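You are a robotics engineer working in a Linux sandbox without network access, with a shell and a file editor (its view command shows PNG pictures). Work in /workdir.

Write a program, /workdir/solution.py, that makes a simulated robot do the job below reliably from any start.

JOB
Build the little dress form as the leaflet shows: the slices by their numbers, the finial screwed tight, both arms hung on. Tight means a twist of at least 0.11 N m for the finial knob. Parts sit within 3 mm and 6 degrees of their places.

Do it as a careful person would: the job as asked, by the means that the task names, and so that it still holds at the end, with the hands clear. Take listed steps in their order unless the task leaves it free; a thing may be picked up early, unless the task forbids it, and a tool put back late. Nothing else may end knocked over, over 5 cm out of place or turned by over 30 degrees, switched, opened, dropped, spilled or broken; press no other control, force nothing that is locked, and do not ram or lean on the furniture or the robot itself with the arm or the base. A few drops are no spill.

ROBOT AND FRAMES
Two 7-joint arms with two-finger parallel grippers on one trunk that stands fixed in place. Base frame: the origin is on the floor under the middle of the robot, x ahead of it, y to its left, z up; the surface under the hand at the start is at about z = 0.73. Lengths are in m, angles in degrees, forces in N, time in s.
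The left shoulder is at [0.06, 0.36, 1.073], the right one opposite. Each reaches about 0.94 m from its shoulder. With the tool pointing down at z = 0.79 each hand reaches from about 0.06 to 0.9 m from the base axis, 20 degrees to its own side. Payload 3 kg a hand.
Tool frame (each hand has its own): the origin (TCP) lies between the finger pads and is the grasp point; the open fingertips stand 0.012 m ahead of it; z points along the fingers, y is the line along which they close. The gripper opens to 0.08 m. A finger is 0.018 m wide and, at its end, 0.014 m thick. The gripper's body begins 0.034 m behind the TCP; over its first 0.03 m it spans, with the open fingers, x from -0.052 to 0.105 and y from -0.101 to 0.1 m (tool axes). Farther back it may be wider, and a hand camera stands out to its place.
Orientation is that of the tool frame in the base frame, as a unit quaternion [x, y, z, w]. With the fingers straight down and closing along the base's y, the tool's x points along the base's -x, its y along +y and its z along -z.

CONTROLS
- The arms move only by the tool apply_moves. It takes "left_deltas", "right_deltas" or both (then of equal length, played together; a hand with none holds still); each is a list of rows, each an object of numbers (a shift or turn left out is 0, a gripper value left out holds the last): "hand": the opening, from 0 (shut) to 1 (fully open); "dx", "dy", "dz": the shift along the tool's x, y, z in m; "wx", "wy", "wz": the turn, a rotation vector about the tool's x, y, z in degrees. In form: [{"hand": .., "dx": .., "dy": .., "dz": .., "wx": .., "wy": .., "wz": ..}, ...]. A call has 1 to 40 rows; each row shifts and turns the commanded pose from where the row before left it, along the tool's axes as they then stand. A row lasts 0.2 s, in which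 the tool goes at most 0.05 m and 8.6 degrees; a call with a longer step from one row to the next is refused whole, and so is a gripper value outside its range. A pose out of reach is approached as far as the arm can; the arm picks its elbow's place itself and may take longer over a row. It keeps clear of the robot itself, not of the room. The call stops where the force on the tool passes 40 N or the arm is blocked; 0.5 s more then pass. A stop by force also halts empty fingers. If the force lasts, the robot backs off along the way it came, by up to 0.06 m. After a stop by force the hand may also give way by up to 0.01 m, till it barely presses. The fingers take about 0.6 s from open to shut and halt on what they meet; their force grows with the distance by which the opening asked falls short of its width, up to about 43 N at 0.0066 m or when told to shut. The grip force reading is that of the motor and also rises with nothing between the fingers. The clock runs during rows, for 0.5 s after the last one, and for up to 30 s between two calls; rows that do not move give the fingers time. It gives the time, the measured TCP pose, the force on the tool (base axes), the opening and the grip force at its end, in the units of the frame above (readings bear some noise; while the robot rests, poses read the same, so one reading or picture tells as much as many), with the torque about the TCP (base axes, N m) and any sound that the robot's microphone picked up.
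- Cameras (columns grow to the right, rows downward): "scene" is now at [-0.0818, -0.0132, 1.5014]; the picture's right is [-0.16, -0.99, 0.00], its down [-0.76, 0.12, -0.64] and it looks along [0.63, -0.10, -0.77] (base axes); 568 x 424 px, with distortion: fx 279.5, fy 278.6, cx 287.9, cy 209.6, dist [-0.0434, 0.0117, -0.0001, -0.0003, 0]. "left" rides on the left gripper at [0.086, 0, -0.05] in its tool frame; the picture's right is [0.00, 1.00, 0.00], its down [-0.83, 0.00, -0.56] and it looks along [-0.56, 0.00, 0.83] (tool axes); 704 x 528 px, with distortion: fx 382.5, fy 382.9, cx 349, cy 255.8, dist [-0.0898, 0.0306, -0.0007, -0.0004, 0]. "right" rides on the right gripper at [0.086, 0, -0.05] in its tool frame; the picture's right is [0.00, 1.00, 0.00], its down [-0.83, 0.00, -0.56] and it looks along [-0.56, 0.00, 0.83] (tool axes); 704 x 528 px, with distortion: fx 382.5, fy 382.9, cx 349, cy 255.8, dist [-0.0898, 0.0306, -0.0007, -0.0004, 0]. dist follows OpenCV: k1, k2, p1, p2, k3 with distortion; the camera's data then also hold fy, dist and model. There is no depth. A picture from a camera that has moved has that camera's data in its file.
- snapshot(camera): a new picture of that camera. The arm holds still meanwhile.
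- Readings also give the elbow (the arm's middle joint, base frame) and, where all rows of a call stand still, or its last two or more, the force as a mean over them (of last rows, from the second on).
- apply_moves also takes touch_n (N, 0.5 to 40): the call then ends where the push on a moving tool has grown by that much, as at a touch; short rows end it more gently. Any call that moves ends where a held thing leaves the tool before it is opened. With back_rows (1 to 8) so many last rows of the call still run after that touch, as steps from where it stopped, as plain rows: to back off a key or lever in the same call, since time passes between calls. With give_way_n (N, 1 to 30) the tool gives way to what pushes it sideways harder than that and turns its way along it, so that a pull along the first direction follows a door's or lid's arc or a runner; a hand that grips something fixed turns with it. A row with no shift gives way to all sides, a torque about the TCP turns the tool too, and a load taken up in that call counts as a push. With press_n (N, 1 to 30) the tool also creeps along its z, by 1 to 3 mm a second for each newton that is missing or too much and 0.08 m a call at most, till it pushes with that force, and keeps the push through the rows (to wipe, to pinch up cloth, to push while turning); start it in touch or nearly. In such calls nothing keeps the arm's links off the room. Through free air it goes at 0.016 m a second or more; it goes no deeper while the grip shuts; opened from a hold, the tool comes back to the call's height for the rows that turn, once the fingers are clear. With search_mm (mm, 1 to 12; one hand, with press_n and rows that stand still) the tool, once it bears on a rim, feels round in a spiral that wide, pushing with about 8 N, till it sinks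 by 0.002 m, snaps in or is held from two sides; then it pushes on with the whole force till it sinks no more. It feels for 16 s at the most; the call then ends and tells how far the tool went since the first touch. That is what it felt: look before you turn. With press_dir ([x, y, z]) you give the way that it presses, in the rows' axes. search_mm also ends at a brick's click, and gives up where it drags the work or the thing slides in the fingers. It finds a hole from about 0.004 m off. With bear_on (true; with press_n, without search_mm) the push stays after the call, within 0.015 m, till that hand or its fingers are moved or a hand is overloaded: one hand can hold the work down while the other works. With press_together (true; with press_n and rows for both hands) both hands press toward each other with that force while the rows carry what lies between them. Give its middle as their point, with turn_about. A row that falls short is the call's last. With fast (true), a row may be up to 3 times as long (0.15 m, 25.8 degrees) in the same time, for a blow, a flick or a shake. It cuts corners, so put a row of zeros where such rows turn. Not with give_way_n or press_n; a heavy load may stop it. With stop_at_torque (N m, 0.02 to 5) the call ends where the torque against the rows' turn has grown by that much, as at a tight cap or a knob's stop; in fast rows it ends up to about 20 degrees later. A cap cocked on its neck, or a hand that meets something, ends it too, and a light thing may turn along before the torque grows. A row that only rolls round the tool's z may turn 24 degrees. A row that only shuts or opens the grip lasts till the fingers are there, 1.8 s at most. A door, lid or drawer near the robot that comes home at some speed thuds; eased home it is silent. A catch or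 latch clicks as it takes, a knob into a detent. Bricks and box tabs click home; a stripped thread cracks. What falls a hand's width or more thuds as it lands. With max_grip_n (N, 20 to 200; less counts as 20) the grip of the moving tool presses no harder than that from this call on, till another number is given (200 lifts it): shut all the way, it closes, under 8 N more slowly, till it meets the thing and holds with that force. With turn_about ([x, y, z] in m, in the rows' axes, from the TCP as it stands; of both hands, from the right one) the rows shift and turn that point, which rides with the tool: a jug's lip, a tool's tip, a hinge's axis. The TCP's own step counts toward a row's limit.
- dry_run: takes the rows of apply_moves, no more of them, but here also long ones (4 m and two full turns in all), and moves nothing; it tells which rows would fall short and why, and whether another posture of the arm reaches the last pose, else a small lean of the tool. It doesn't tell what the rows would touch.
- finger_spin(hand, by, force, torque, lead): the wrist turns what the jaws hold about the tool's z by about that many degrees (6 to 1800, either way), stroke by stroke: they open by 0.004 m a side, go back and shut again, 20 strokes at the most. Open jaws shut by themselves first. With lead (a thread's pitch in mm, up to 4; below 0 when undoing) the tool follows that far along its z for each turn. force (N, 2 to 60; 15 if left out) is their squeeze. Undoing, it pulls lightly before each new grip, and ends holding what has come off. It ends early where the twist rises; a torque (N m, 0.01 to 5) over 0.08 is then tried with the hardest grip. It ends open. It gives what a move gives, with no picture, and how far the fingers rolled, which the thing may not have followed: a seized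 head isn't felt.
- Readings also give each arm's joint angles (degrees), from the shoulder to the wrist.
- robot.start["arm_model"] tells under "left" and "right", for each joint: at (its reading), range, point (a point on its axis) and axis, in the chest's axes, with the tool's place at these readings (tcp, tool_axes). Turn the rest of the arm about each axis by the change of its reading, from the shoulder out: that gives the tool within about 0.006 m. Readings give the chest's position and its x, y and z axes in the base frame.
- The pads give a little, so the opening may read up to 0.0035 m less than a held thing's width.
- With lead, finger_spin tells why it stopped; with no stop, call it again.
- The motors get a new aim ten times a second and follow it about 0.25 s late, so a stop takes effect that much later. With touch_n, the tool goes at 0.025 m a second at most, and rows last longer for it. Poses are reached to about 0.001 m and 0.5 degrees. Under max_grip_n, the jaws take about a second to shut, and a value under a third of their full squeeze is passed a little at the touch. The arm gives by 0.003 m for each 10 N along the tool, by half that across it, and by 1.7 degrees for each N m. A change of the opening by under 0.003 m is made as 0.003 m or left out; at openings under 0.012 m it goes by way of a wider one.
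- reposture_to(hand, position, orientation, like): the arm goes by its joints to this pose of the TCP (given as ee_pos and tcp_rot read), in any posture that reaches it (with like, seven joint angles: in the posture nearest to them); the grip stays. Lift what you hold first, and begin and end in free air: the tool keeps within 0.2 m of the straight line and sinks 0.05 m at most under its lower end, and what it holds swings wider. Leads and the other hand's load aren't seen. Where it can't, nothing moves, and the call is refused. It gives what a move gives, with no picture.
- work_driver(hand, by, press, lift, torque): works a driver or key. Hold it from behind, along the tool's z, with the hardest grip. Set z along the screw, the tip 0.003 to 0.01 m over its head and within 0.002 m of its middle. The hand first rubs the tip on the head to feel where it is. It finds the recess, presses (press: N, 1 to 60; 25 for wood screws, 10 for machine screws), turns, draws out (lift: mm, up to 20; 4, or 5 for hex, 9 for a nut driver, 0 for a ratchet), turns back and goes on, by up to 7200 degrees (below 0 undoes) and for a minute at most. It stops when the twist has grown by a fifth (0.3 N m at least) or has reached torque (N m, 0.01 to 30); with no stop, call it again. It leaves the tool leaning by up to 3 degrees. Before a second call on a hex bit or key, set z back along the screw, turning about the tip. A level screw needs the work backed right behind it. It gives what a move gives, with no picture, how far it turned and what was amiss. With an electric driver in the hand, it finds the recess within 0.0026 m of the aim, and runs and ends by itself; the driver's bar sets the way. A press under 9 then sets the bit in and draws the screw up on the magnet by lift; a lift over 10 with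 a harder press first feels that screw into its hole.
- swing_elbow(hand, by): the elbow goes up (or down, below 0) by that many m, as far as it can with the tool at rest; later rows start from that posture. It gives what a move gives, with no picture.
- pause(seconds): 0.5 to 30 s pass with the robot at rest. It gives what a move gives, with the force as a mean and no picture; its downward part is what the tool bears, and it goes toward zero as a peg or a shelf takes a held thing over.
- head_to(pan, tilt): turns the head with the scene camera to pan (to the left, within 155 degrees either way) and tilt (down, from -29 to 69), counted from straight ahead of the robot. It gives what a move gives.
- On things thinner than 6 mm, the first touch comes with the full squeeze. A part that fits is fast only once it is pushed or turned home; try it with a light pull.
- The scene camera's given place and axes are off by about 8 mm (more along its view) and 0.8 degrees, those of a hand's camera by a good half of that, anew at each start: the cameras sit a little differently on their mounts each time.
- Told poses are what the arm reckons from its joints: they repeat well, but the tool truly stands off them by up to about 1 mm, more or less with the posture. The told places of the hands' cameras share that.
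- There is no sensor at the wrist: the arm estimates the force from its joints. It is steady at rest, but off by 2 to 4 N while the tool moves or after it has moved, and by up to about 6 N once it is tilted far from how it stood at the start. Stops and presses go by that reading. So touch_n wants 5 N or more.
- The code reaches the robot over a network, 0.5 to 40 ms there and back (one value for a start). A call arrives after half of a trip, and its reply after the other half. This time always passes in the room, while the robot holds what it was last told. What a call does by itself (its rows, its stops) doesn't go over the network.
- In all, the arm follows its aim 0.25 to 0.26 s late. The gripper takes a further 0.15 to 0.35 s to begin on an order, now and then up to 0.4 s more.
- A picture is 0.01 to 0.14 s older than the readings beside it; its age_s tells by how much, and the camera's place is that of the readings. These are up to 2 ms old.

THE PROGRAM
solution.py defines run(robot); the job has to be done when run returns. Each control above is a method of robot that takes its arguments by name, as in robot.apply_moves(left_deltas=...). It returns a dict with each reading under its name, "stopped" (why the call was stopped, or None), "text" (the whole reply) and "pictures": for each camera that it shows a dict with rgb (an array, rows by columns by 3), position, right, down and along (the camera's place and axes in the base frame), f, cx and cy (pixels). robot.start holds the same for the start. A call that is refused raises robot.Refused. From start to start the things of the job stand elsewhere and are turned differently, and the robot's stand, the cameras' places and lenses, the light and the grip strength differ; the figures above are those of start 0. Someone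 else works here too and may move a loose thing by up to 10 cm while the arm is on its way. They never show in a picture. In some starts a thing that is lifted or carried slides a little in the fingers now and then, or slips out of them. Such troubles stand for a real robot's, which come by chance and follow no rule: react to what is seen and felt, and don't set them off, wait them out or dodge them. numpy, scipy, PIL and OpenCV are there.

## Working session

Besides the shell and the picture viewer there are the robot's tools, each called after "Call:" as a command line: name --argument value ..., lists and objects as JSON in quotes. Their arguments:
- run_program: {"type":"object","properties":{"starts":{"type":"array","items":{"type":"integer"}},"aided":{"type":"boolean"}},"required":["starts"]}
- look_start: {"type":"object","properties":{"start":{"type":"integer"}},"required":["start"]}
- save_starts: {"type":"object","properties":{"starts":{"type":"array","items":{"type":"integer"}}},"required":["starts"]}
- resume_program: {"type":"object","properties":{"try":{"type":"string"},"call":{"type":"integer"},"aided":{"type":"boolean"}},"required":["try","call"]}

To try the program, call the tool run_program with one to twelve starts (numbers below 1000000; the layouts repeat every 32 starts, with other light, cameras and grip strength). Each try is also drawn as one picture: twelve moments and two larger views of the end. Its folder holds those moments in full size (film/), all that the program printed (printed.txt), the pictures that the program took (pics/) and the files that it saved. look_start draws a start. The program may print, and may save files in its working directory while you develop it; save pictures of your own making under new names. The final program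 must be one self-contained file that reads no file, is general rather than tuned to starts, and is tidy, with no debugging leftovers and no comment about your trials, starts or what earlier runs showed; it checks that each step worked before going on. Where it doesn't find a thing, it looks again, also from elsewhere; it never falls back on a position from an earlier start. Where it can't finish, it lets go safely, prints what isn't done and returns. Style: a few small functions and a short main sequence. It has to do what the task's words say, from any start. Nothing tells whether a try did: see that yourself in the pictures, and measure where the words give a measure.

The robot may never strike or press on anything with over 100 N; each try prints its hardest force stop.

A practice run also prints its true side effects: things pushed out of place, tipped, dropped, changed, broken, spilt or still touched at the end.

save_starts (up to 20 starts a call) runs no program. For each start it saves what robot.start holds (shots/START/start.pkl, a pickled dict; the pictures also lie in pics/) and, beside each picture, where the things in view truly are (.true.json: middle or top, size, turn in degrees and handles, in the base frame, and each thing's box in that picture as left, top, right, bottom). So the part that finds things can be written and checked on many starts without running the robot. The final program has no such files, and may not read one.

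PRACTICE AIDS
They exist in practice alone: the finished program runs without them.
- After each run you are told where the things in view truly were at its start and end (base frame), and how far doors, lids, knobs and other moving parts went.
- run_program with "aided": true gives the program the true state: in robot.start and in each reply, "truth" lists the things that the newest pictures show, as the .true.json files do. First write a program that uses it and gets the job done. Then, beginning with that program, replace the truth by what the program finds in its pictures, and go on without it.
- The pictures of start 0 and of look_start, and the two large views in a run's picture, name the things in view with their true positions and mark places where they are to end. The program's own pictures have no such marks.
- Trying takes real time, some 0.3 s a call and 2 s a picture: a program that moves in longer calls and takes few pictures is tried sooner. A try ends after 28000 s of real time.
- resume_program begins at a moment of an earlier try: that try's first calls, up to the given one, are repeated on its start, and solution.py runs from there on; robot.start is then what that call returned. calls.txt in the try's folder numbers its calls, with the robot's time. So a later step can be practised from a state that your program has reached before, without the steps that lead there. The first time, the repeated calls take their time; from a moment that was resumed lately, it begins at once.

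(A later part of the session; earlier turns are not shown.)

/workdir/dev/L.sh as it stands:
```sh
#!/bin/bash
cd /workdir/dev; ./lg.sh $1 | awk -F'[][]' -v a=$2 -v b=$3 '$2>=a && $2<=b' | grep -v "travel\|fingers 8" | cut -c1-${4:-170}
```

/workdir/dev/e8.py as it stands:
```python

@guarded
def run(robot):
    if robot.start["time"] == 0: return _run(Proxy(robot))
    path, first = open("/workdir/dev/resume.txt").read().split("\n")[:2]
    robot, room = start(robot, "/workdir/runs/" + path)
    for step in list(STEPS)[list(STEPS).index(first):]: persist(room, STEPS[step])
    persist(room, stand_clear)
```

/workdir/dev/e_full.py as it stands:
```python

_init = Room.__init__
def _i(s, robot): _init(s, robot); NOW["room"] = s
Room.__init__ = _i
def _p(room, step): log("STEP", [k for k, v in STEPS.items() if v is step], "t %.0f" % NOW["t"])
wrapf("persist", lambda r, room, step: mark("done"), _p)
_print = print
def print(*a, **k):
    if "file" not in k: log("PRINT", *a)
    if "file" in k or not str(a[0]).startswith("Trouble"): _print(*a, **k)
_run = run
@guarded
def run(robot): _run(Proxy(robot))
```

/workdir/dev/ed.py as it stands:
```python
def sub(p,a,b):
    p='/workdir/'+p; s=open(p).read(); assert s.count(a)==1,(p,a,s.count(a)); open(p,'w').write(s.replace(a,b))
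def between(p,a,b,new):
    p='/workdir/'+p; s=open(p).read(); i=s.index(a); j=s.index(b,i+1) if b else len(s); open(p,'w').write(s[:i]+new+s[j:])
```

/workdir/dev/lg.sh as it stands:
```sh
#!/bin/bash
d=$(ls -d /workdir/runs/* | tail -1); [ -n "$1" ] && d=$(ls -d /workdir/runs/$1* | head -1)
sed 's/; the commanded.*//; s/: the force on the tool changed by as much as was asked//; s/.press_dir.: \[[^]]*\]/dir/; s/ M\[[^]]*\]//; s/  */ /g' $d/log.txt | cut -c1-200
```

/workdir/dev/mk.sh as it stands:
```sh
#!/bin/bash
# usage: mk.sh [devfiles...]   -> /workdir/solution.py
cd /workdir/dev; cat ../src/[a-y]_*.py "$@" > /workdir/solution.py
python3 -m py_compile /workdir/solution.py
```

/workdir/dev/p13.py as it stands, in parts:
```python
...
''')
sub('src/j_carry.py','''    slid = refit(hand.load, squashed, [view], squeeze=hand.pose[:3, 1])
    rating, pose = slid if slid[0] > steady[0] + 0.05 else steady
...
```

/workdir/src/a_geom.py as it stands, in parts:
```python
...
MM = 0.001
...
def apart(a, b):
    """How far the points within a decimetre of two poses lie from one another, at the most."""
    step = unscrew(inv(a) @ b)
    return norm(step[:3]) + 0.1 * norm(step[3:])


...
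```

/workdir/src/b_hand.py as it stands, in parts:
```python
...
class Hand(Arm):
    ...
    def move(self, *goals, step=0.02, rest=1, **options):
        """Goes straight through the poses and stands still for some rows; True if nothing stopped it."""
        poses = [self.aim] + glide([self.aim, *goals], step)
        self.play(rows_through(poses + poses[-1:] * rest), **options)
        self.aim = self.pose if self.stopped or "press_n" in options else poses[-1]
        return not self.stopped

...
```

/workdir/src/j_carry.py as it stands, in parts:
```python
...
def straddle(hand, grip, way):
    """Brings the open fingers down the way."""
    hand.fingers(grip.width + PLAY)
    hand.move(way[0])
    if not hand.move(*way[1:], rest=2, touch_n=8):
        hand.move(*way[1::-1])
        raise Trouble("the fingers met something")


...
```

View /workdir/dev/m.png

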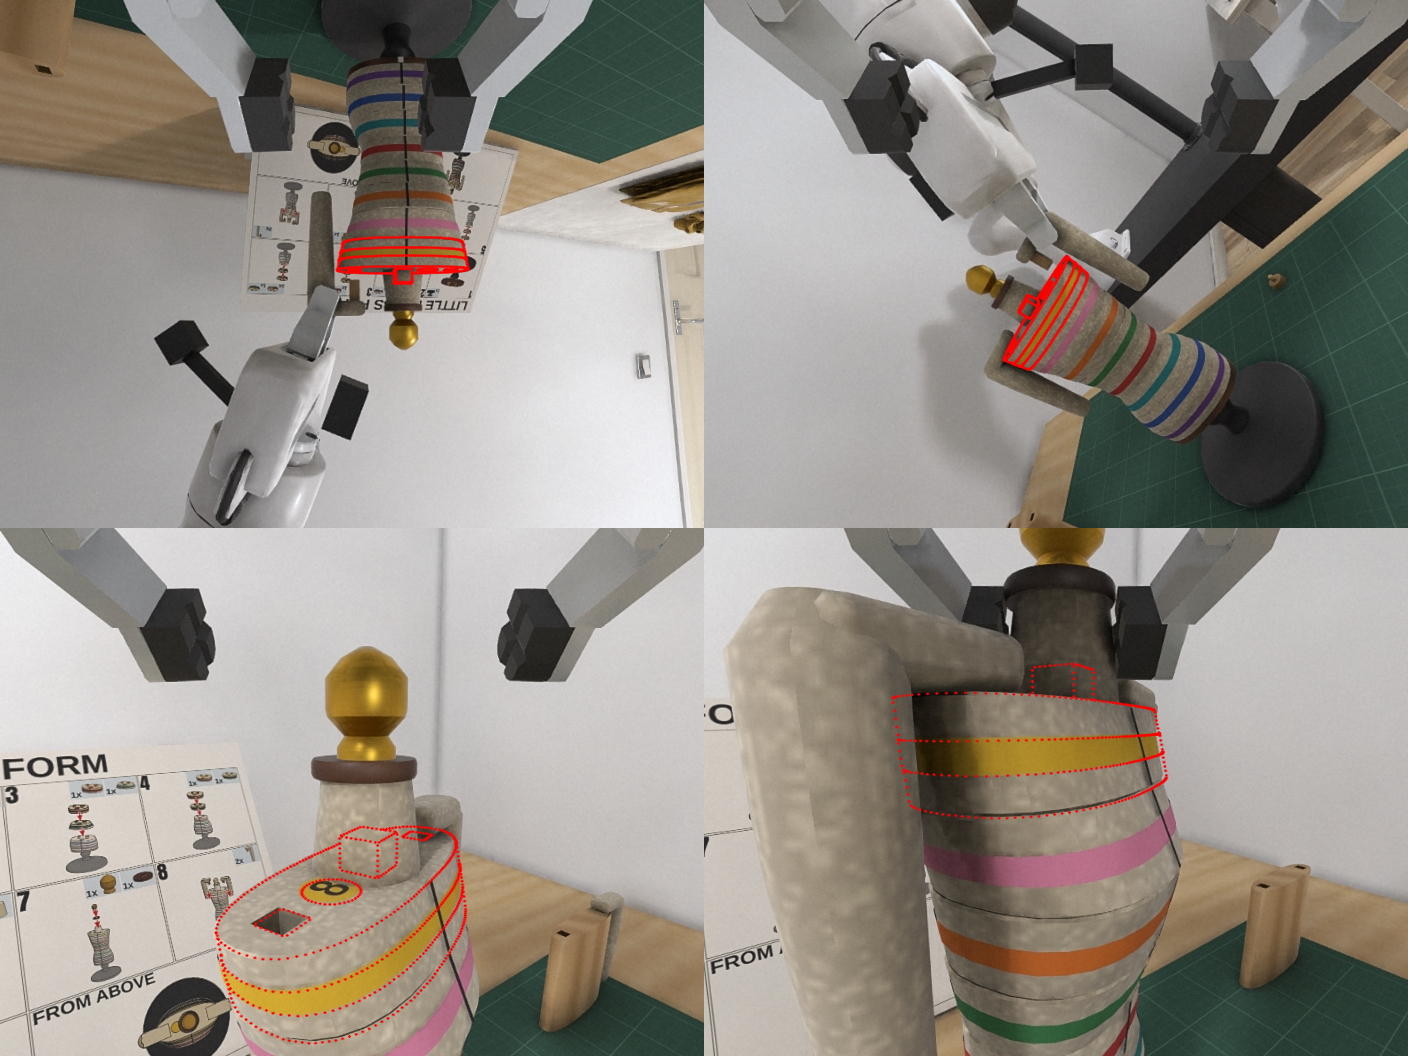

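```bash
cd /workdir/dev; ./L.sh 037_start10 120 145 150 | grep -v "^\S* fingers" | head -22; echo; ./L.sh 037_start2 200 222 150 | grep -v "^\S* fingers" | head -20; echo; ./L.sh 037_start3 83 118 130 | grep -v "^\S* fingers\|move [lr] {}"
```

```text
[126] judge hip 0.77 [ 0.32 -0.01 0.04 0.21 -0.03 -0.18] T [-0.4 -0.4 -0.8] yaw 0.3 tilt 0.5/0
[126] judge hip 0.42 [-0.58 -0.3 0.04 0.71 0.46 0.24] T [-1.3 -0.6 -0.8] yaw -179.3 tilt 1.0/0
[128] move l {} err [-0.35 -0.41 0.52 0.04 0.02 -0.19] F[0.8 0. 0.6] gap 51.8/0
[129] apply_moves stopped in row 6 (left hand)
[129] move l {'touch_n': 8} err [ 0.05 -0.21 -0.28 0.04 0.02 -0.19] F[-0.8 -0.2 1.4] gap 51.8/0
[130] move l {} err [-0.25 0.29 -0.18 0.04 0.02 -0.19] F[-1. -0.5 -0.5] gap 51.8/0
[130] PRINT Trouble: the fingers met something
[132] HUNT hip
[143] judge hip 0.72 [-0.14 -0.02 -0.07 0.14 -0.02 -0.23] T [-0.6 -0.4 -0.9] yaw 0.0 tilt 0.4/0
[143] judge hip 0.48 [-1. -0.14 -0.16 0.19 -0.81 -0.52] T [-1.4 -0.5 -1. ] yaw 179.7 tilt 0.4/0
[143] TAKE hip left w38 tilt -0 cost 0.03

[205] judge midriff 0.72 [ 0.11 -0.02 -0.33 0.18 -0.5 -0.11] T [-0. 0.5 -1.2] yaw -0.2 tilt 0.6/0
[205] judge midriff 0.14 [ 1.81 0.64 -0.8 -0.38 1.58 -0.17] T [ 1.7 1.2 -1.6] yaw 179.8 tilt 1.6/0
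[207] move r {} err [ 0.3 -0.05 0.73 0.12 0.01 0.17] F[ 1.2 -1.2 -0.7] gap 51.8/0
[208] apply_moves stopped in row 6 (right hand)
[208] move r {'touch_n': 8} err [0.3 0.05 0.33 0.12 0.01 0.17] F[-1.3 -1.7 1. ] gap 51.8/0
[209] move r {} err [-0.6 -0.15 -0.07 0.23 0.03 0.17] F[ 0. -0.5 -1. ] gap 51.8/0
[209] PRINT Trouble: the fingers met something
[211] HUNT midriff
[218] judge midriff 0.69 [ 0.06 0.11 0.19 -0.01 -0.27 -0.14] T [ 0. 0.6 -1. ] yaw -0.3 tilt 0.8/0
[218] judge midriff 0.13 [ 0.75 0.46 -0.24 0.36 -0.42 1.39] T [ 0.7 1. -1.4] yaw -178.8 tilt 1.1/0
[218] TAKE midriff left w38 tilt 1 cost 0.02

[83] reposture_to stopped (left hand): the held thing left the tool
[83] ASSUME FAIL from [ 41.6 57.9 1.7 66.3 -1.4 55.5 -20.8] want [ 41.6 42.9 1.7 66.3 -1.4 55.5 -20.8] got [ 41. 43.3 2.6 66.6 -2.
[83] PRINT Trouble: the left arm did not get to its posture
[85] HUNT hem
[95] judge hem 0.02 [ 2.17 0.34 -0.69 2.53 0.5 1.2 ] T [-13.8 16.9 6.9] yaw 9.8 tilt 12.0/0
[95] judge hem 0.02 [ 0.83 0.96 -0.01 -1.27 -2.12 1.36] T [-15.2 17.5 7.5] yaw -169.6 tilt 16.3/0
[95] search hem 0.73 T [ 0.6 -0.2 -0.2] yaw 0.5 tilt 0.6/0
[97] HUNT hem
[104] judge hem 0.74 [ 0.15 0.26 -0.53 0.16 -0.14 0.12] T [ 0.7 0.1 -0.7] yaw 0.6 tilt 0.5/0
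[104] judge hem 0.23 [ 0.23 -0.16 -0.54 0.32 -0.27 0.04] T [ 0.8 -0.3 -0.7] yaw -179.5 tilt 0.6/0
[104] TAKE hem right w57 tilt 21 cost 3.21
[109] judge hem 0.85 [-0.27 -0.16 0.22 -0.04 0.36 -0.13] T [ 0.4 -0.1 -0.5] yaw 0.5 tilt 0.4/0
[109] judge hem 0.14 [-0.49 -0.55 0. 0.9 -0.37 -0.4 ] T [ 0.2 -0.5 -0.7] yaw -179.8 tilt 1.0/0
[112] move r {'touch_n': 8} err [-0.1 0.58 -0.1 0.04 -0.08 -0.03] F[-0.6 0.1 1.1] gap 71.0/0
[116] judge hem 0.78 [-0.82 0.24 0.48 -0.32 0.28 0.33] T [-0.1 -0. -0. ] yaw -0.1 tilt 0.6/0
[116] refit hem 0.79 s 0.904 [-0.93 0.22 0.78 -0.33 0.59 0.29] T [-0.2 -0. 0.3] yaw -0.2 tilt 0.6/0
[116] hold [ 0.61 0.38 -0.35 0.34 0.45 -0.26]
[116] PUT [ 0.56 -0.17 0.74] right w57 tilt 21 cost 2.52
```

```bash
cd /workdir/dev; for r in 030_start1 030_start4 036_start8 036_start9 037_start0 037_start10 037_start2 037_start25 037_start3 037_start6; do ./lg.sh $r | awk '/STEP/{s=$0; sub(/.*the /,"",s); sub(/.\] t.*/,"",s)} /touch_n.: 6/{ if (match($0,/err \[[^]]*\]/)) {split(substr($0,RSTART+5,RLENGTH-6),a," "); printf "%s:%.0f ", substr(s,1,3), a[3]}} END{print ""}'; done
```

```text
hem:1 hip:1 bel:0 wai:0 mid:1 rib:1 bus:1 sho:0 nec:1 nec:1 dis:2 fin:3 fir:5 sec:4 
hem:-0 hip:-0 bel:0 wai:1 wai:1 mid:1 rib:-0 bus:1 sho:0 nec:10 dis:2 fin:2 fir:4 sec:17 
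sta:1 hem:1 hip:1 bel:1 wai:1 mid:1 rib:1 bus:2 sho:2 nec:10 dis:1 fin:2 fir:16 sec:0 
sta:5 hem:2 hip:3 bel:1 wai:3 mid:-0 rib:3 bus:2 sho:1 nec:11 dis:1 fin:1 fir:-0 sec:6 
hem:2 hip:2 bel:2 wai:2 
sta:2 hem:2 hem:1 hip:2 bel:2 wai:1 mid:2 rib:1 bus:2 sho:2 nec:10 dis:2 fin:5 fir:0 sec:0 
sta:2 hem:0 hip:2 bel:1 wai:-0 mid:1 rib:2 bus:1 sho:1 nec:10 dis:2 fin:2 fir:5 sec:17 sec:15 sec:1 
hem:2 hip:2 bel:0 wai:1 mid:-0 rib:1 bus:2 sho:1 nec:1 dis:2 fin:3 fin:2 fir:8 sec:5 
sta:1 hem:1 hem:2 hip:2 bel:2 wai:1 mid:1 rib:1 bus:1 sho:1 nec:10 dis:2 fin:5 fir:4 sec:0 
sta:2 hem:1 hip:1 bel:1 wai:0 mid:1 rib:1 bus:0 sho:1 nec:10 dis:1 fin:2 fin:2 fir:17 
```

```bash
cd /workdir/dev; cat > p16.py <<'E'
from ed import *
sub('src/j_carry.py','''    if not hand.move(*way[1:], rest=2, touch_n=8):
''','''    if not hand.move(*way[1:], rest=2, touch_n=8) and apart(hand.pose, way[-1]) > 2 * MM:
''')
E
python3 p16.py; ./mk.sh z_dev.py e_full.py e8.py
```

```text
(no output)
```

Call:
run_program --starts '[5,6,7,11,12,13,14,15]' --aided true

```text
start 5: the program ran to its end; ended at 1407 s after 803 calls; force stops 0; side effects: none; picture: runs/039_start5/film.png
truly, at the start (base frame, m): dress form stand middle [0.685, 0.09, 0.78], turned -116.0 degrees; hem slice middle [0.709, -0.159, 0.753], turned -83.0 degrees; hip slice middle [0.525, 0.443, 0.753], turned 72.0 degrees; belly slice middle [0.606, -0.332, 0.753], turned -68.0 degrees; waist slice middle [0.711, 0.24, 0.753], turned 92.0 degrees; midriff slice middle [0.54, -0.215, 0.753], turned -42.0 degrees; rib slice middle [0.772, 0.487, 0.752], turned 106.0 degrees; bust slice middle [0.611, 0.306, 0.753], turned -68.0 degrees; shoulder slice middle [0.483, -0.334, 0.754], turned -132.0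 degrees; form neck middle [0.487, 0.119, 0.759], turned -69.0 degrees; neck disc middle [0.506, 0.045, 0.749], turned -91.0 degrees; form arm middle [0.713, -0.364, 0.797], turned -91.0 degrees; form arm middle [0.715, -0.265, 0.797], turned 89.0 degrees; finial knob middle [0.638, -0.106, 0.75], turned 11.0 degrees; green work board middle [0.621, 0.042, 0.782], turned -91.0 degrees
truly, at the end (base frame, m): dress form stand middle [0.63, 0.024, 0.78], turned -91.0 degrees; hem slice middle [0.632, 0.024, 0.828], turned -91.0 degrees; hip slice middle [0.632, 0.025, 0.848], turned -93.0 degrees; belly slice middle [0.631, 0.024, 0.868], turned -94.0 degrees; waist slice middle [0.629, 0.025, 0.888], turned -93.0 degrees; midriff slice middle [0.627, 0.025, 0.908], turned -93.0 degrees; rib slice middle [0.625, 0.024, 0.927], turned -93.0 degrees; bust slice middle [0.625, 0.025, 0.947], turned -91.0 degrees; shoulder slice middle [0.629, 0.024, 0.968], turned -91.0 degrees; form neck middle [0.63, 0.024, 0.993], turned -89.0 degrees; neck disc middle [0.629, 0.025, 1.002], turned -91.0 degrees; form arm middle [0.803, -0.219, 0.744], turned 178.0 degrees; form arm middle [0.629, -0.025, 0.936], turned -91.0 degrees; finial knob middle [0.63, 0.024, 1.019], turned -169.0 degrees
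Not done: mounting the second arm, straightening the form

start 6: the program ran to its end; ended at 646 s after 375 calls; force stops 0; side effects: none; picture: runs/039_start6/film.png
truly, at the start (base frame, m): dress form stand middle [0.593, 0.116, 0.78], turned -95.0 degrees; hem slice middle [0.626, -0.034, 0.753], turned -65.0 degrees; hip slice middle [0.488, 0.511, 0.753], turned 96.0 degrees; belly slice middle [0.543, -0.224, 0.753], turned 99.0 degrees; waist slice middle [0.709, 0.295, 0.753], turned 13.0 degrees; midriff slice middle [0.437, -0.169, 0.753], turned -177.0 degrees; rib slice middle [0.744, 0.464, 0.753], turned -85.0 degrees; bust slice middle [0.601, 0.34, 0.753], turned 102.0 degrees; shoulder slice middle [0.447, -0.286, 0.754], turned -118.0 degrees; form neck middle [0.581, 0.433, 0.759], turned 53.0 degrees; neck disc middle [0.456, 0.103, 0.749], turned -91.0 degrees; form arm middle [0.661, -0.307, 0.797], turned -91.0 degrees; form arm middle [0.663, -0.207, 0.797], turned 89.0 degrees; finial knob middle [0.707, 0.163, 0.75], turned 102.0 degrees; green work board middle [0.571, 0.1, 0.782], turned -91.0 degrees
truly, at the end (base frame, m): dress form stand middle [0.478, -0.026, 0.78], turned -95.0 degrees; hem slice middle [0.479, -0.027, 0.828], turned -94.0 degrees; hip slice middle [0.479, -0.027, 0.848], turned -94.0 degrees; belly slice middle [0.542, 0.162, 0.765], turned -7.0 degrees; waist slice middle [0.521, 0.21, 0.761], turned -24.0 degrees; midriff slice middle [0.437, -0.169, 0.753], turned -177.0 degrees; rib slice middle [0.744, 0.464, 0.753], turned -85.0 degrees; bust slice middle [0.601, 0.34, 0.753], turned 102.0 degrees; shoulder slice middle [0.447, -0.286, 0.754], turned -118.0 degrees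; form neck middle [0.581, 0.433, 0.759], turned 53.0 degrees; neck disc middle [0.456, 0.103, 0.749], turned -91.0 degrees; form arm middle [0.661, -0.306, 0.797], turned -91.0 degrees; form arm middle [0.663, -0.208, 0.797], turned 89.0 degrees; finial knob middle [0.706, 0.163, 0.75], turned -168.0 degrees
Not done: mounting the waist, mounting the midriff, mounting the rib, mounting the bust, mounting the shoulder, mounting the neck, mounting the disc, mounting the finial, tightening the finial, mounting the first arm, mounting the second arm, straightening the form

start 7: the program ran to its end; ended at 277 s after 73 calls; force stops 0; side effects: none; picture: runs/039_start7/film.png
truly, at the start (base frame, m): dress form stand middle [0.568, -0.068, 0.78], turned -96.0 degrees; hem slice middle [0.705, -0.105, 0.753], turned -12.0 degrees; hip slice middle [0.458, 0.322, 0.753], turned 6.0 degrees; belly slice middle [0.57, -0.373, 0.753], turned -1.0 degrees; waist slice middle [0.704, 0.221, 0.753], turned -54.0 degrees; midriff slice middle [0.519, -0.234, 0.753], turned -168.0 degrees; rib slice middle [0.729, 0.445, 0.753], turned 40.0 degrees; bust slice middle [0.563, 0.277, 0.753], turned -101.0 degrees; shoulder slice middle [0.429, -0.348, 0.754], turned 146.0 degrees; form neck middle [0.438, -0.126, 0.759], turned -146.0 degrees; neck disc middle [0.458, 0.02, 0.749], turned -89.0 degrees; form arm middle [0.679, -0.381, 0.797], turned -89.0 degrees; form arm middle [0.677, -0.282, 0.797], turned 91.0 degrees; finial knob middle [0.489, 0.104, 0.75], turned -179.0 degrees; green work board middle [0.573, 0.022, 0.782], turned -89.0 degrees; dress form leaflet middle [0.905, 0.001, 0.863], turned -94.0 degrees
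truly, at the end (base frame, m): dress form stand middle [0.568, -0.068, 0.78], turned -96.0 degrees; hem slice middle [0.705, -0.105, 0.753], turned -12.0 degrees; hip slice middle [0.458, 0.322, 0.753], turned 6.0 degrees; belly slice middle [0.57, -0.373, 0.753], turned -1.0 degrees; waist slice middle [0.704, 0.221, 0.753], turned -54.0 degrees; midriff slice middle [0.519, -0.234, 0.753], turned -168.0 degrees; rib slice middle [0.729, 0.445, 0.753], turned 40.0 degrees; bust slice middle [0.563, 0.277, 0.753], turned -101.0 degrees; shoulder slice middle [0.429, -0.348, 0.754], turned 146.0 degrees; form neck middle [0.438, -0.126, 0.759], turned -146.0 degrees; neck disc middle [0.458, 0.02, 0.749], turned -89.0 degrees; form arm middle [0.679, -0.381, 0.797], turned -89.0 degrees; form arm middle [0.677, -0.282, 0.797], turned 91.0 degrees; finial knob middle [0.489, 0.104, 0.75], turned -179.0 degrees
Not done: placing the stand, making room around the stand, mounting the hem, mounting the hip, mounting the belly, mounting the waist, mounting the midriff, mounting the rib, mounting the bust, mounting the shoulder, mounting the neck, mounting the disc, mounting the finial, tightening the finial, mounting the first arm, mounting the second arm, straightening the form

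start 11: the program ran to its end; ended at 810 s after 550 calls; force stops 0; side effects: none; picture: runs/039_start11/film.png
truly, at the start (base frame, m): dress form stand middle [0.517, -0.027, 0.78], turned 18.0 degrees; hem slice middle [0.531, -0.207, 0.753], turned 72.0 degrees; hip slice middle [0.349, 0.438, 0.753], turned -102.0 degrees; belly slice middle [0.446, -0.376, 0.753], turned -112.0 degrees; waist slice middle [0.528, 0.138, 0.753], turned 152.0 degrees; midriff slice middle [0.3, -0.22, 0.753], turned 170.0 degrees; rib slice middle [0.58, 0.358, 0.753], turned -167.0 degrees; bust slice middle [0.441, 0.311, 0.753], turned -88.0 degrees; shoulder slice middle [0.318, -0.337, 0.754], turned 88.0 degrees; form neck middle [0.262, -0.099, 0.759], turned -83.0 degrees; neck disc middle [0.307, 0.003, 0.749], turned -92.0 degrees; form arm middle [0.508, -0.409, 0.797], turned -92.0 degrees; form arm middle [0.511, -0.309, 0.797], turned 88.0 degrees; finial knob middle [0.403, 0.14, 0.75], turned 79.0 degrees; dress form leaflet middle [0.764, -0.021, 0.863], turned -83.0 degrees; green work board middle [0.422, -0.001, 0.782], turned -92.0 degrees
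truly, at the end (base frame, m): dress form stand middle [0.517, -0.027, 0.78], turned 18.0 degrees; hem slice middle [0.517, -0.026, 0.828], turned 19.0 degrees; hip slice middle [0.517, -0.026, 0.848], turned 19.0 degrees; belly slice middle [0.518, -0.027, 0.868], turned 19.0 degrees; waist slice middle [0.519, -0.029, 0.888], turned 19.0 degrees; midriff slice middle [0.52, -0.031, 0.907], turned 19.0 degrees; rib slice middle [0.52, -0.032, 0.927], turned 18.0 degrees; bust slice middle [0.521, -0.032, 0.947], turned 19.0 degrees; shoulder slice middle [0.52, -0.029, 0.968], turned 19.0 degrees; form neck middle [0.52, -0.029, 0.993], turned -71.0 degrees; neck disc middle [0.414, 0.08, 0.741], turned -95.0 degrees; form arm middle [0.508, -0.409, 0.797], turned -92.0 degrees; form arm middle [0.511, -0.31, 0.797], turned 88.0 degrees; finial knob middle [0.405, 0.14, 0.75], turned -10.0 degrees
Not done: mounting the disc, mounting the finial, tightening the finial, mounting the first arm, mounting the second arm, straightening the form

start 12: the program ran to its end; ended at 1007 s after 568 calls; force stops 0; side effects: none; picture: runs/039_start12/film.png
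truly, at the start (base frame, m): dress form stand middle [0.74, -0.031, 0.78], turned -14.0 degrees; hem slice middle [0.814, -0.17, 0.753], turned -147.0 degrees; hip slice middle [0.568, 0.275, 0.753], turned -11.0 degrees; belly slice middle [0.733, -0.371, 0.753], turned -74.0 degrees; waist slice middle [0.804, 0.235, 0.753], turned -110.0 degrees; midriff slice middle [0.661, -0.227, 0.753], turned -163.0 degrees; rib slice middle [0.794, 0.408, 0.753], turned -51.0 degrees; bust slice middle [0.718, 0.233, 0.753], turned -101.0 degrees; shoulder slice middle [0.638, -0.339, 0.754], turned -90.0 degrees; form neck middle [0.852, 0.144, 0.759], turned 68.0 degrees; neck disc middle [0.612, 0.0, 0.749], turned -89.0 degrees; form arm middle [0.835, -0.4, 0.797], turned -89.0 degrees; form arm middle [0.832, -0.3, 0.797], turned 91.0 degrees; finial knob middle [0.565, -0.022, 0.75], turned -43.0 degrees; green work board middle [0.727, 0.003, 0.782], turned -89.0 degrees
truly, at the end (base frame, m): dress form stand middle [0.627, -0.11, 0.78], turned -15.0 degrees; hem slice middle [0.628, -0.109, 0.828], turned -15.0 degrees; hip slice middle [0.628, -0.109, 0.848], turned -16.0 degrees; belly slice middle [0.627, -0.109, 0.868], turned -18.0 degrees; waist slice middle [0.627, -0.111, 0.888], turned -16.0 degrees; midriff slice middle [0.626, -0.113, 0.907], turned -15.0 degrees; rib slice middle [0.626, -0.114, 0.927], turned -14.0 degrees; bust slice middle [0.626, -0.113, 0.947], turned -14.0 degrees; shoulder slice middle [0.627, -0.11, 0.968], turned -14.0 degrees; form neck middle [0.627, -0.109, 0.993], turned 79.0 degrees; neck disc middle [0.628, -0.109, 1.002], turned 32.0 degrees; form arm middle [0.579, -0.097, 0.936], turned 166.0 degrees; form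 arm middle [0.675, -0.121, 0.936], turned -14.0 degrees; finial knob middle [0.627, -0.109, 1.019], turned -178.0 degrees
The dress form is built.

start 13: the program ran to its end; ended at 292 s after 73 calls; force stops 0; side effects: none; picture: runs/039_start13/film.png
truly, at the start (base frame, m): dress form stand middle [0.634, 0.033, 0.78], turned -91.0 degrees; hem slice middle [0.692, -0.161, 0.753], turned 153.0 degrees; hip slice middle [0.432, 0.401, 0.753], turned 142.0 degrees; belly slice middle [0.621, -0.349, 0.753], turned -2.0 degrees; waist slice middle [0.69, 0.306, 0.753], turned 1.0 degrees; midriff slice middle [0.489, -0.22, 0.753], turned -28.0 degrees; rib slice middle [0.632, 0.436, 0.753], turned -57.0 degrees; bust slice middle [0.595, 0.196, 0.753], turned 88.0 degrees; shoulder slice middle [0.488, -0.348, 0.754], turned 80.0 degrees; form neck middle [0.475, 0.207, 0.759], turned -167.0 degrees; neck disc middle [0.469, 0.041, 0.749], turned -90.0 degrees; form arm middle [0.686, -0.364, 0.797], turned -90.0 degrees; form arm middle [0.685, -0.264, 0.797], turned 90.0 degrees; finial knob middle [0.6, -0.11, 0.75], turned 148.0 degrees; green work board middle [0.584, 0.041, 0.782], turned -90.0 degrees; dress form leaflet middle [0.902, -0.021, 0.863], turned -90.0 degrees
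truly, at the end (base frame, m): dress form stand middle [0.634, 0.033, 0.78], turned -91.0 degrees; hem slice middle [0.692, -0.161, 0.753], turned 153.0 degrees; hip slice middle [0.432, 0.401, 0.753], turned 142.0 degrees; belly slice middle [0.621, -0.349, 0.753], turned -2.0 degrees; waist slice middle [0.69, 0.306, 0.753], turned 1.0 degrees; midriff slice middle [0.489, -0.22, 0.753], turned -28.0 degrees; rib slice middle [0.632, 0.436, 0.753], turned -57.0 degrees; bust slice middle [0.595, 0.196, 0.753], turned 88.0 degrees; shoulder slice middle [0.488, -0.348, 0.754], turned 80.0 degrees; form neck middle [0.475, 0.207, 0.759], turned -167.0 degrees; neck disc middle [0.469, 0.041, 0.749], turned -90.0 degrees; form arm middle [0.686, -0.364, 0.797], turned -90.0 degrees; form arm middle [0.685, -0.264, 0.797], turned 90.0 degrees; finial knob middle [0.6, -0.11, 0.75], turned 148.0 degrees
Not done: placing the stand, making room around the stand, mounting the hem, mounting the hip, mounting the belly, mounting the waist, mounting the midriff, mounting the rib, mounting the bust, mounting the shoulder, mounting the neck, mounting the disc, mounting the finial, tightening the finial, mounting the first arm, mounting the second arm, straightening the form

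start 14: the program ran to its end; ended at 1011 s after 567 calls; force stops 0; side effects: none; picture: runs/039_start14/film.png
truly, at the start (base frame, m): dress form stand middle [0.615, -0.153, 0.78], turned 75.0 degrees; hem slice middle [0.693, -0.303, 0.753], turned -50.0 degrees; hip slice middle [0.453, 0.23, 0.753], turned -162.0 degrees; belly slice middle [0.528, -0.458, 0.753], turned 88.0 degrees; waist slice middle [0.699, 0.108, 0.753], turned 80.0 degrees; midriff slice middle [0.429, -0.326, 0.753], turned 82.0 degrees; rib slice middle [0.604, 0.232, 0.753], turned 32.0 degrees; bust slice middle [0.57, 0.03, 0.753], turned 108.0 degrees; shoulder slice middle [0.425, -0.488, 0.754], turned 86.0 degrees; form neck middle [0.547, -0.274, 0.759], turned 0.0 degrees; neck disc middle [0.455, -0.11, 0.749], turned -89.0 degrees; form arm middle [0.675, -0.512, 0.797], turned -89.0 degrees; form arm middle [0.673, -0.412, 0.797], turned 91.0 degrees; finial knob middle [0.49, -0.179, 0.75], turned 136.0 degrees; dress form leaflet middle [0.882, -0.075, 0.863], turned -89.0 degrees; green work board middle [0.57, -0.108, 0.782], turned -89.0 degrees
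truly, at the end (base frame, m): dress form stand middle [0.615, -0.153, 0.78], turned 75.0 degrees; hem slice middle [0.614, -0.153, 0.828], turned 76.0 degrees; hip slice middle [0.614, -0.153, 0.848], turned 74.0 degrees; belly slice middle [0.614, -0.153, 0.868], turned 74.0 degrees; waist slice middle [0.616, -0.154, 0.888], turned 75.0 degrees; midriff slice middle [0.618, -0.154, 0.908], turned 76.0 degrees; rib slice middle [0.618, -0.154, 0.927], turned 75.0 degrees; bust slice middle [0.618, -0.154, 0.947], turned 76.0 degrees; shoulder slice middle [0.614, -0.154, 0.968], turned 76.0 degrees; form neck middle [0.614, -0.154, 0.993], turned -16.0 degrees; neck disc middle [0.614, -0.153, 1.002], turned -89.0 degrees; form arm middle [0.603, -0.202, 0.936], turned -104.0 degrees; form arm middle [0.626, -0.106, 0.936], turned 76.0 degrees; finial knob middle [0.614, -0.154, 1.019], turned 124.0 degrees
The dress form is built.

start 15: the program ran to its end; ended at 285 s after 71 calls; force stops 0; side effects: none; picture: runs/039_start15/film.png
truly, at the start (base frame, m): dress form stand middle [0.541, -0.047, 0.78], turned 0.0 degrees; hem slice middle [0.64, -0.312, 0.753], turned -15.0 degrees; hip slice middle [0.414, 0.164, 0.753], turned 177.0 degrees; belly slice middle [0.552, -0.477, 0.753], turned -122.0 degrees; waist slice middle [0.661, 0.07, 0.753], turned -53.0 degrees; midriff slice middle [0.455, -0.344, 0.753], turned -130.0 degrees; rib slice middle [0.689, 0.277, 0.752], turned -173.0 degrees; bust slice middle [0.532, 0.091, 0.753], turned -18.0 degrees; shoulder slice middle [0.401, -0.477, 0.754], turned -19.0 degrees; form neck middle [0.656, 0.205, 0.759], turned 16.0 degrees; neck disc middle [0.406, -0.105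, 0.749], turned -90.0 degrees; form arm middle [0.623, -0.509, 0.797], turned -90.0 degrees; form arm middle [0.622, -0.409, 0.797], turned 90.0 degrees; finial knob middle [0.368, -0.031, 0.75], turned 25.0 degrees; green work board middle [0.521, -0.104, 0.782], turned -90.0 degrees; dress form leaflet middle [0.839, -0.06, 0.863], turned -86.0 degrees
truly, at the end (base frame, m): dress form stand middle [0.541, -0.047, 0.78], turned 0.0 degrees; hem slice middle [0.64, -0.312, 0.753], turned -15.0 degrees; hip slice middle [0.414, 0.164, 0.753], turned 177.0 degrees; belly slice middle [0.552, -0.477, 0.753], turned -122.0 degrees; waist slice middle [0.661, 0.07, 0.753], turned -53.0 degrees; midriff slice middle [0.455, -0.344, 0.753], turned -130.0 degrees; rib slice middle [0.689, 0.277, 0.752], turned -173.0 degrees; bust slice middle [0.532, 0.091, 0.753], turned -18.0 degrees; shoulder slice middle [0.401, -0.477, 0.754], turned -19.0 degrees; form neck middle [0.656, 0.205, 0.759], turned 16.0 degrees; neck disc middle [0.406, -0.105, 0.749], turned -90.0 degrees; form arm middle [0.623, -0.509, 0.797], turned -90.0 degrees; form arm middle [0.622, -0.409, 0.797], turned 90.0 degrees; finial knob middle [0.368, -0.031, 0.75], turned 25.0 degrees
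Not done: placing the stand, making room around the stand, mounting the hem, mounting the hip, mounting the belly, mounting the waist, mounting the midriff, mounting the rib, mounting the bust, mounting the shoulder, mounting the neck, mounting the disc, mounting the finial, tightening the finial, mounting the first arm, mounting the second arm, straightening the form
```

```bash
cd /workdir/dev; ls; cat sm.sh; ./sm.sh 039 150 | head -300
```

```text
L.sh
cal.pkl
calib0.py
cam0.py
col.pkl
core.py
e1.py
e2.py
e3.py
e4.py
e5.py
e6.py
e7.py
e8.py
e_full.py
e_mech.py
e_survey.py
e_t.py
ed.py
fin.py
g2.py
g3.py
g4.py
geo.pkl
geo.py
lg.sh
lib0.py
m.png
m2.png
mk.sh
mont.py
o1.txt
o2.txt
p1.py
p10.py
p11.py
p12.py
p13.py
p14.py
p15.py
p16.py
p2.py
p3.py
p4.py
p5.py
p6.py
p7.py
p8.py
p9.py
refine.py
resume.txt
sm.sh
st.pkl
st309.pkl
st389.pkl
t1.py
t10.py
t11.py
t12.py
t13.py
t14.py
t15.py
t16.py
t17.py
t18.py
t19.py
t2.py
t20.py
t21.py
t22.py
t23.py
t24.py
t25.py
t26.py
t27.py
t28.py
t29.py
t3.py
t30.py
t31.py
t32.py
t33.py
t34.py
t35.py
t36.py
t37.py
t38.py
t39.py
t4.py
t40.py
t41.py
t42.py
t43.py
t44.py
t45.py
t46.py
t47.py
t48.py
t49.py
t5.py
t6.py
t7.py
t8.py
t9.py
truth.py
x_common.py
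z_dev.py
#!/bin/bash
# summary of runs with prefix $1
for d in $(ls -d /workdir/runs/$1*); do echo "== $(basename $d) $(grep MARK $d/log.txt | tail -1)"; grep "PRINT\|HUNT\|PUT\|REFUSED\|False\|Error\|ASSUME\|thud\|crack\|left the\|slid\|blocked\|leant" $d/log.txt | grep -v "spin False" | cut -c1-${2:-170}; grep HEIGHT $d/log.txt | sed 's/.*\[.* \(.*\)\]/\1/' | tr '\n' ' '; echo; done
== 039_start11 [549] MARK done real 1099
[118] PUT [ 0.42 -0.25  0.74] right w11 tilt -20 cost 3.58
[119] REFUSED reposture_to it found no way there; nothing moved
[251] SEATED rib False
[251] PRINT Trouble: the rib did not go into its place
[253] HUNT rib
[436]    reposture_to heard: thud | stopped (right hand): the held thing left the tool; the commanded pose is now the measured one
[436] ASSUME FAIL from [ 55.5   1.    0.4 147.5  -0.8  17.5  -0.7] want [ 35.8 -10.7  -0.  115.9   0.   59.8   1.9] got [ 49.3  -3.7  -1.3 135.6  -3.8
[436] PRINT Trouble: the right arm did not get to its posture
[439] HUNT disc
[450] HUNT disc
[457] PRINT Trouble: no grip is found for the disc
[471] HUNT disc
[479] PRINT Trouble: no grip is found for the disc
[493] HUNT disc
[502] PRINT Trouble: no grip is found for the disc
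[516] HUNT disc
[524] PRINT Trouble: no grip is found for the disc
[538] HUNT disc
[546] PRINT Trouble: no grip is found for the disc
[549] PRINT Not done: mounting the disc, mounting the finial, tightening the finial, mounting the first arm, mounting the second arm, straightening th
  -0.3 -0.4 -0.1 6.6 0.3 0.2 0.2 4.9 -0.2 
== 039_start12 [568] MARK done real 1535
[54] PUT [ 0.63 -0.11  0.74] right w55 tilt 0 cost 0.01
[568] PRINT The dress form is built.
1.8 -0.2 -0.3 1.5 -0.3 -0.7 -0.4 -0.4 -1.7 0.2 0.5 -0.3 -1.5 
== 039_start13 [73] MARK done real 859
[44] PRINT Trouble: there is no place within reach for the stand
[49] PRINT Trouble: there is no place within reach for the stand
[54] PRINT Trouble: there is no place within reach for the stand
[59] PRINT Trouble: there is no place within reach for the stand
[64] PRINT Trouble: there is no place within reach for the stand
[69] PRINT Trouble: there is no place within reach for the stand
[73] PRINT Not done: placing the stand, making room around the stand, mounting the hem, mounting the hip, mounting the belly, mounting the waist, moun

== 039_start14 [566] MARK done real 1541
[291] SEATED shoulder False
[291] PRINT Trouble: the shoulder did not go into its place
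[293] HUNT shoulder
[484] REFUSED reposture_to it found no way there; nothing moved
[566] PRINT The dress form is built.
-0.3 -0.8 -0.8 -0.1  -0.3 -0.4 5.4 -0.4 -0.3 0.8 1.1  -0.5 
== 039_start15 [71] MARK done real 908
[42] PRINT Trouble: there is no place within reach for the stand
[47] PRINT Trouble: there is no place within reach for the stand
[52] PRINT Trouble: there is no place within reach for the stand
[57] PRINT Trouble: there is no place within reach for the stand
[62] PRINT Trouble: there is no place within reach for the stand
[67] PRINT Trouble: there is no place within reach for the stand
[71] PRINT Not done: placing the stand, making room around the stand, mounting the hem, mounting the hip, mounting the belly, mounting the waist, moun

== 039_start5 [803] MARK done real 2162
[40] HUNT rib
[95] PUT [0.63 0.02 0.74] left w55 tilt -0 cost 0.01
[278]    reposture_to heard: thud | stopped (left hand): the held thing left the tool; the commanded pose is now the measured one
[278] ASSUME FAIL from [-19.7  36.1   9.   79.8   6.8  52.7  -3.2] want [  30.6   23.8    0.    97.6   -0.    58.6 -150.7] got [ 11.8  33.9   3.9  80.
[278] PRINT Trouble: the left arm did not get to its posture
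[280] HUNT rib
[289] HUNT rib
[500] PUT [ 0.55 -0.17  0.75] right w27 tilt -1 cost 5.16
[658]    reposture_to heard: thud | stopped (right hand): the held thing left the tool; the commanded pose is now the measured one
[658] ASSUME FAIL from [   9.9   34.   -24.3   71.2   26.9   80.8 -104.7] want [ 42.1  46.8 -56.9  62.2  47.3  91.4   2.3] got [ 37.1  43.8 -49.7  63.
[658] PRINT Trouble: the right arm did not get to its posture
[661] HUNT second arm
[669] HUNT second arm
[684] PRINT Trouble: no grip is found for the second arm
[694] HUNT second arm
[712] PRINT Trouble: no grip is found for the second arm
[723] HUNT second arm
[741] PRINT Trouble: no grip is found for the second arm
[751] HUNT second arm
[769] PRINT Trouble: no grip is found for the second arm
[780] HUNT second arm
[798] PRINT Trouble: no grip is found for the second arm
[803] PRINT Not done: mounting the second arm, straightening the form
0.5  -0.3 -0.2 -0.4 -0.7 -0.1 -0.4 3.7 -2.9 -0.2 -0.7 3.4 
== 039_start6 [375] MARK done real 1019
[59] PUT [ 0.48 -0.03  0.74] left w55 tilt -0 cost 0.01
[202] SEATED waist False
[202] PRINT Trouble: the waist did not go into its place
[204] HUNT waist
[216]    reposture_to heard: thud
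[226] PRINT Trouble: the waist is not in the fingers
[227] PUT [0.55 0.16 0.74] left w44 tilt 7 cost 1.96
[247] HUNT waist
[265] PRINT Trouble: the fingers met something
[277] HUNT waist
[296] PRINT Trouble: the fingers met something
[308] HUNT waist
[337] PRINT Trouble: the fingers met something
[349] HUNT waist
[370] PRINT Trouble: the fingers met something
[375] PRINT Not done: mounting the waist, mounting the midriff, mounting the rib, mounting the bust, mounting the shoulder, mounting the neck, mountin
0.6 -0.1 -0.4 2.5 
== 039_start7 [73] MARK done real 998
[44] PRINT Trouble: there is no place within reach for the stand
[49] PRINT Trouble: there is no place within reach for the stand
[54] PRINT Trouble: there is no place within reach for the stand
[59] PRINT Trouble: there is no place within reach for the stand
[64] PRINT Trouble: there is no place within reach for the stand
[69] PRINT Trouble: there is no place within reach for the stand
[73] PRINT Not done: placing the stand, making room around the stand, mounting the hem, mounting the hip, mounting the belly, mounting the waist, moun
```

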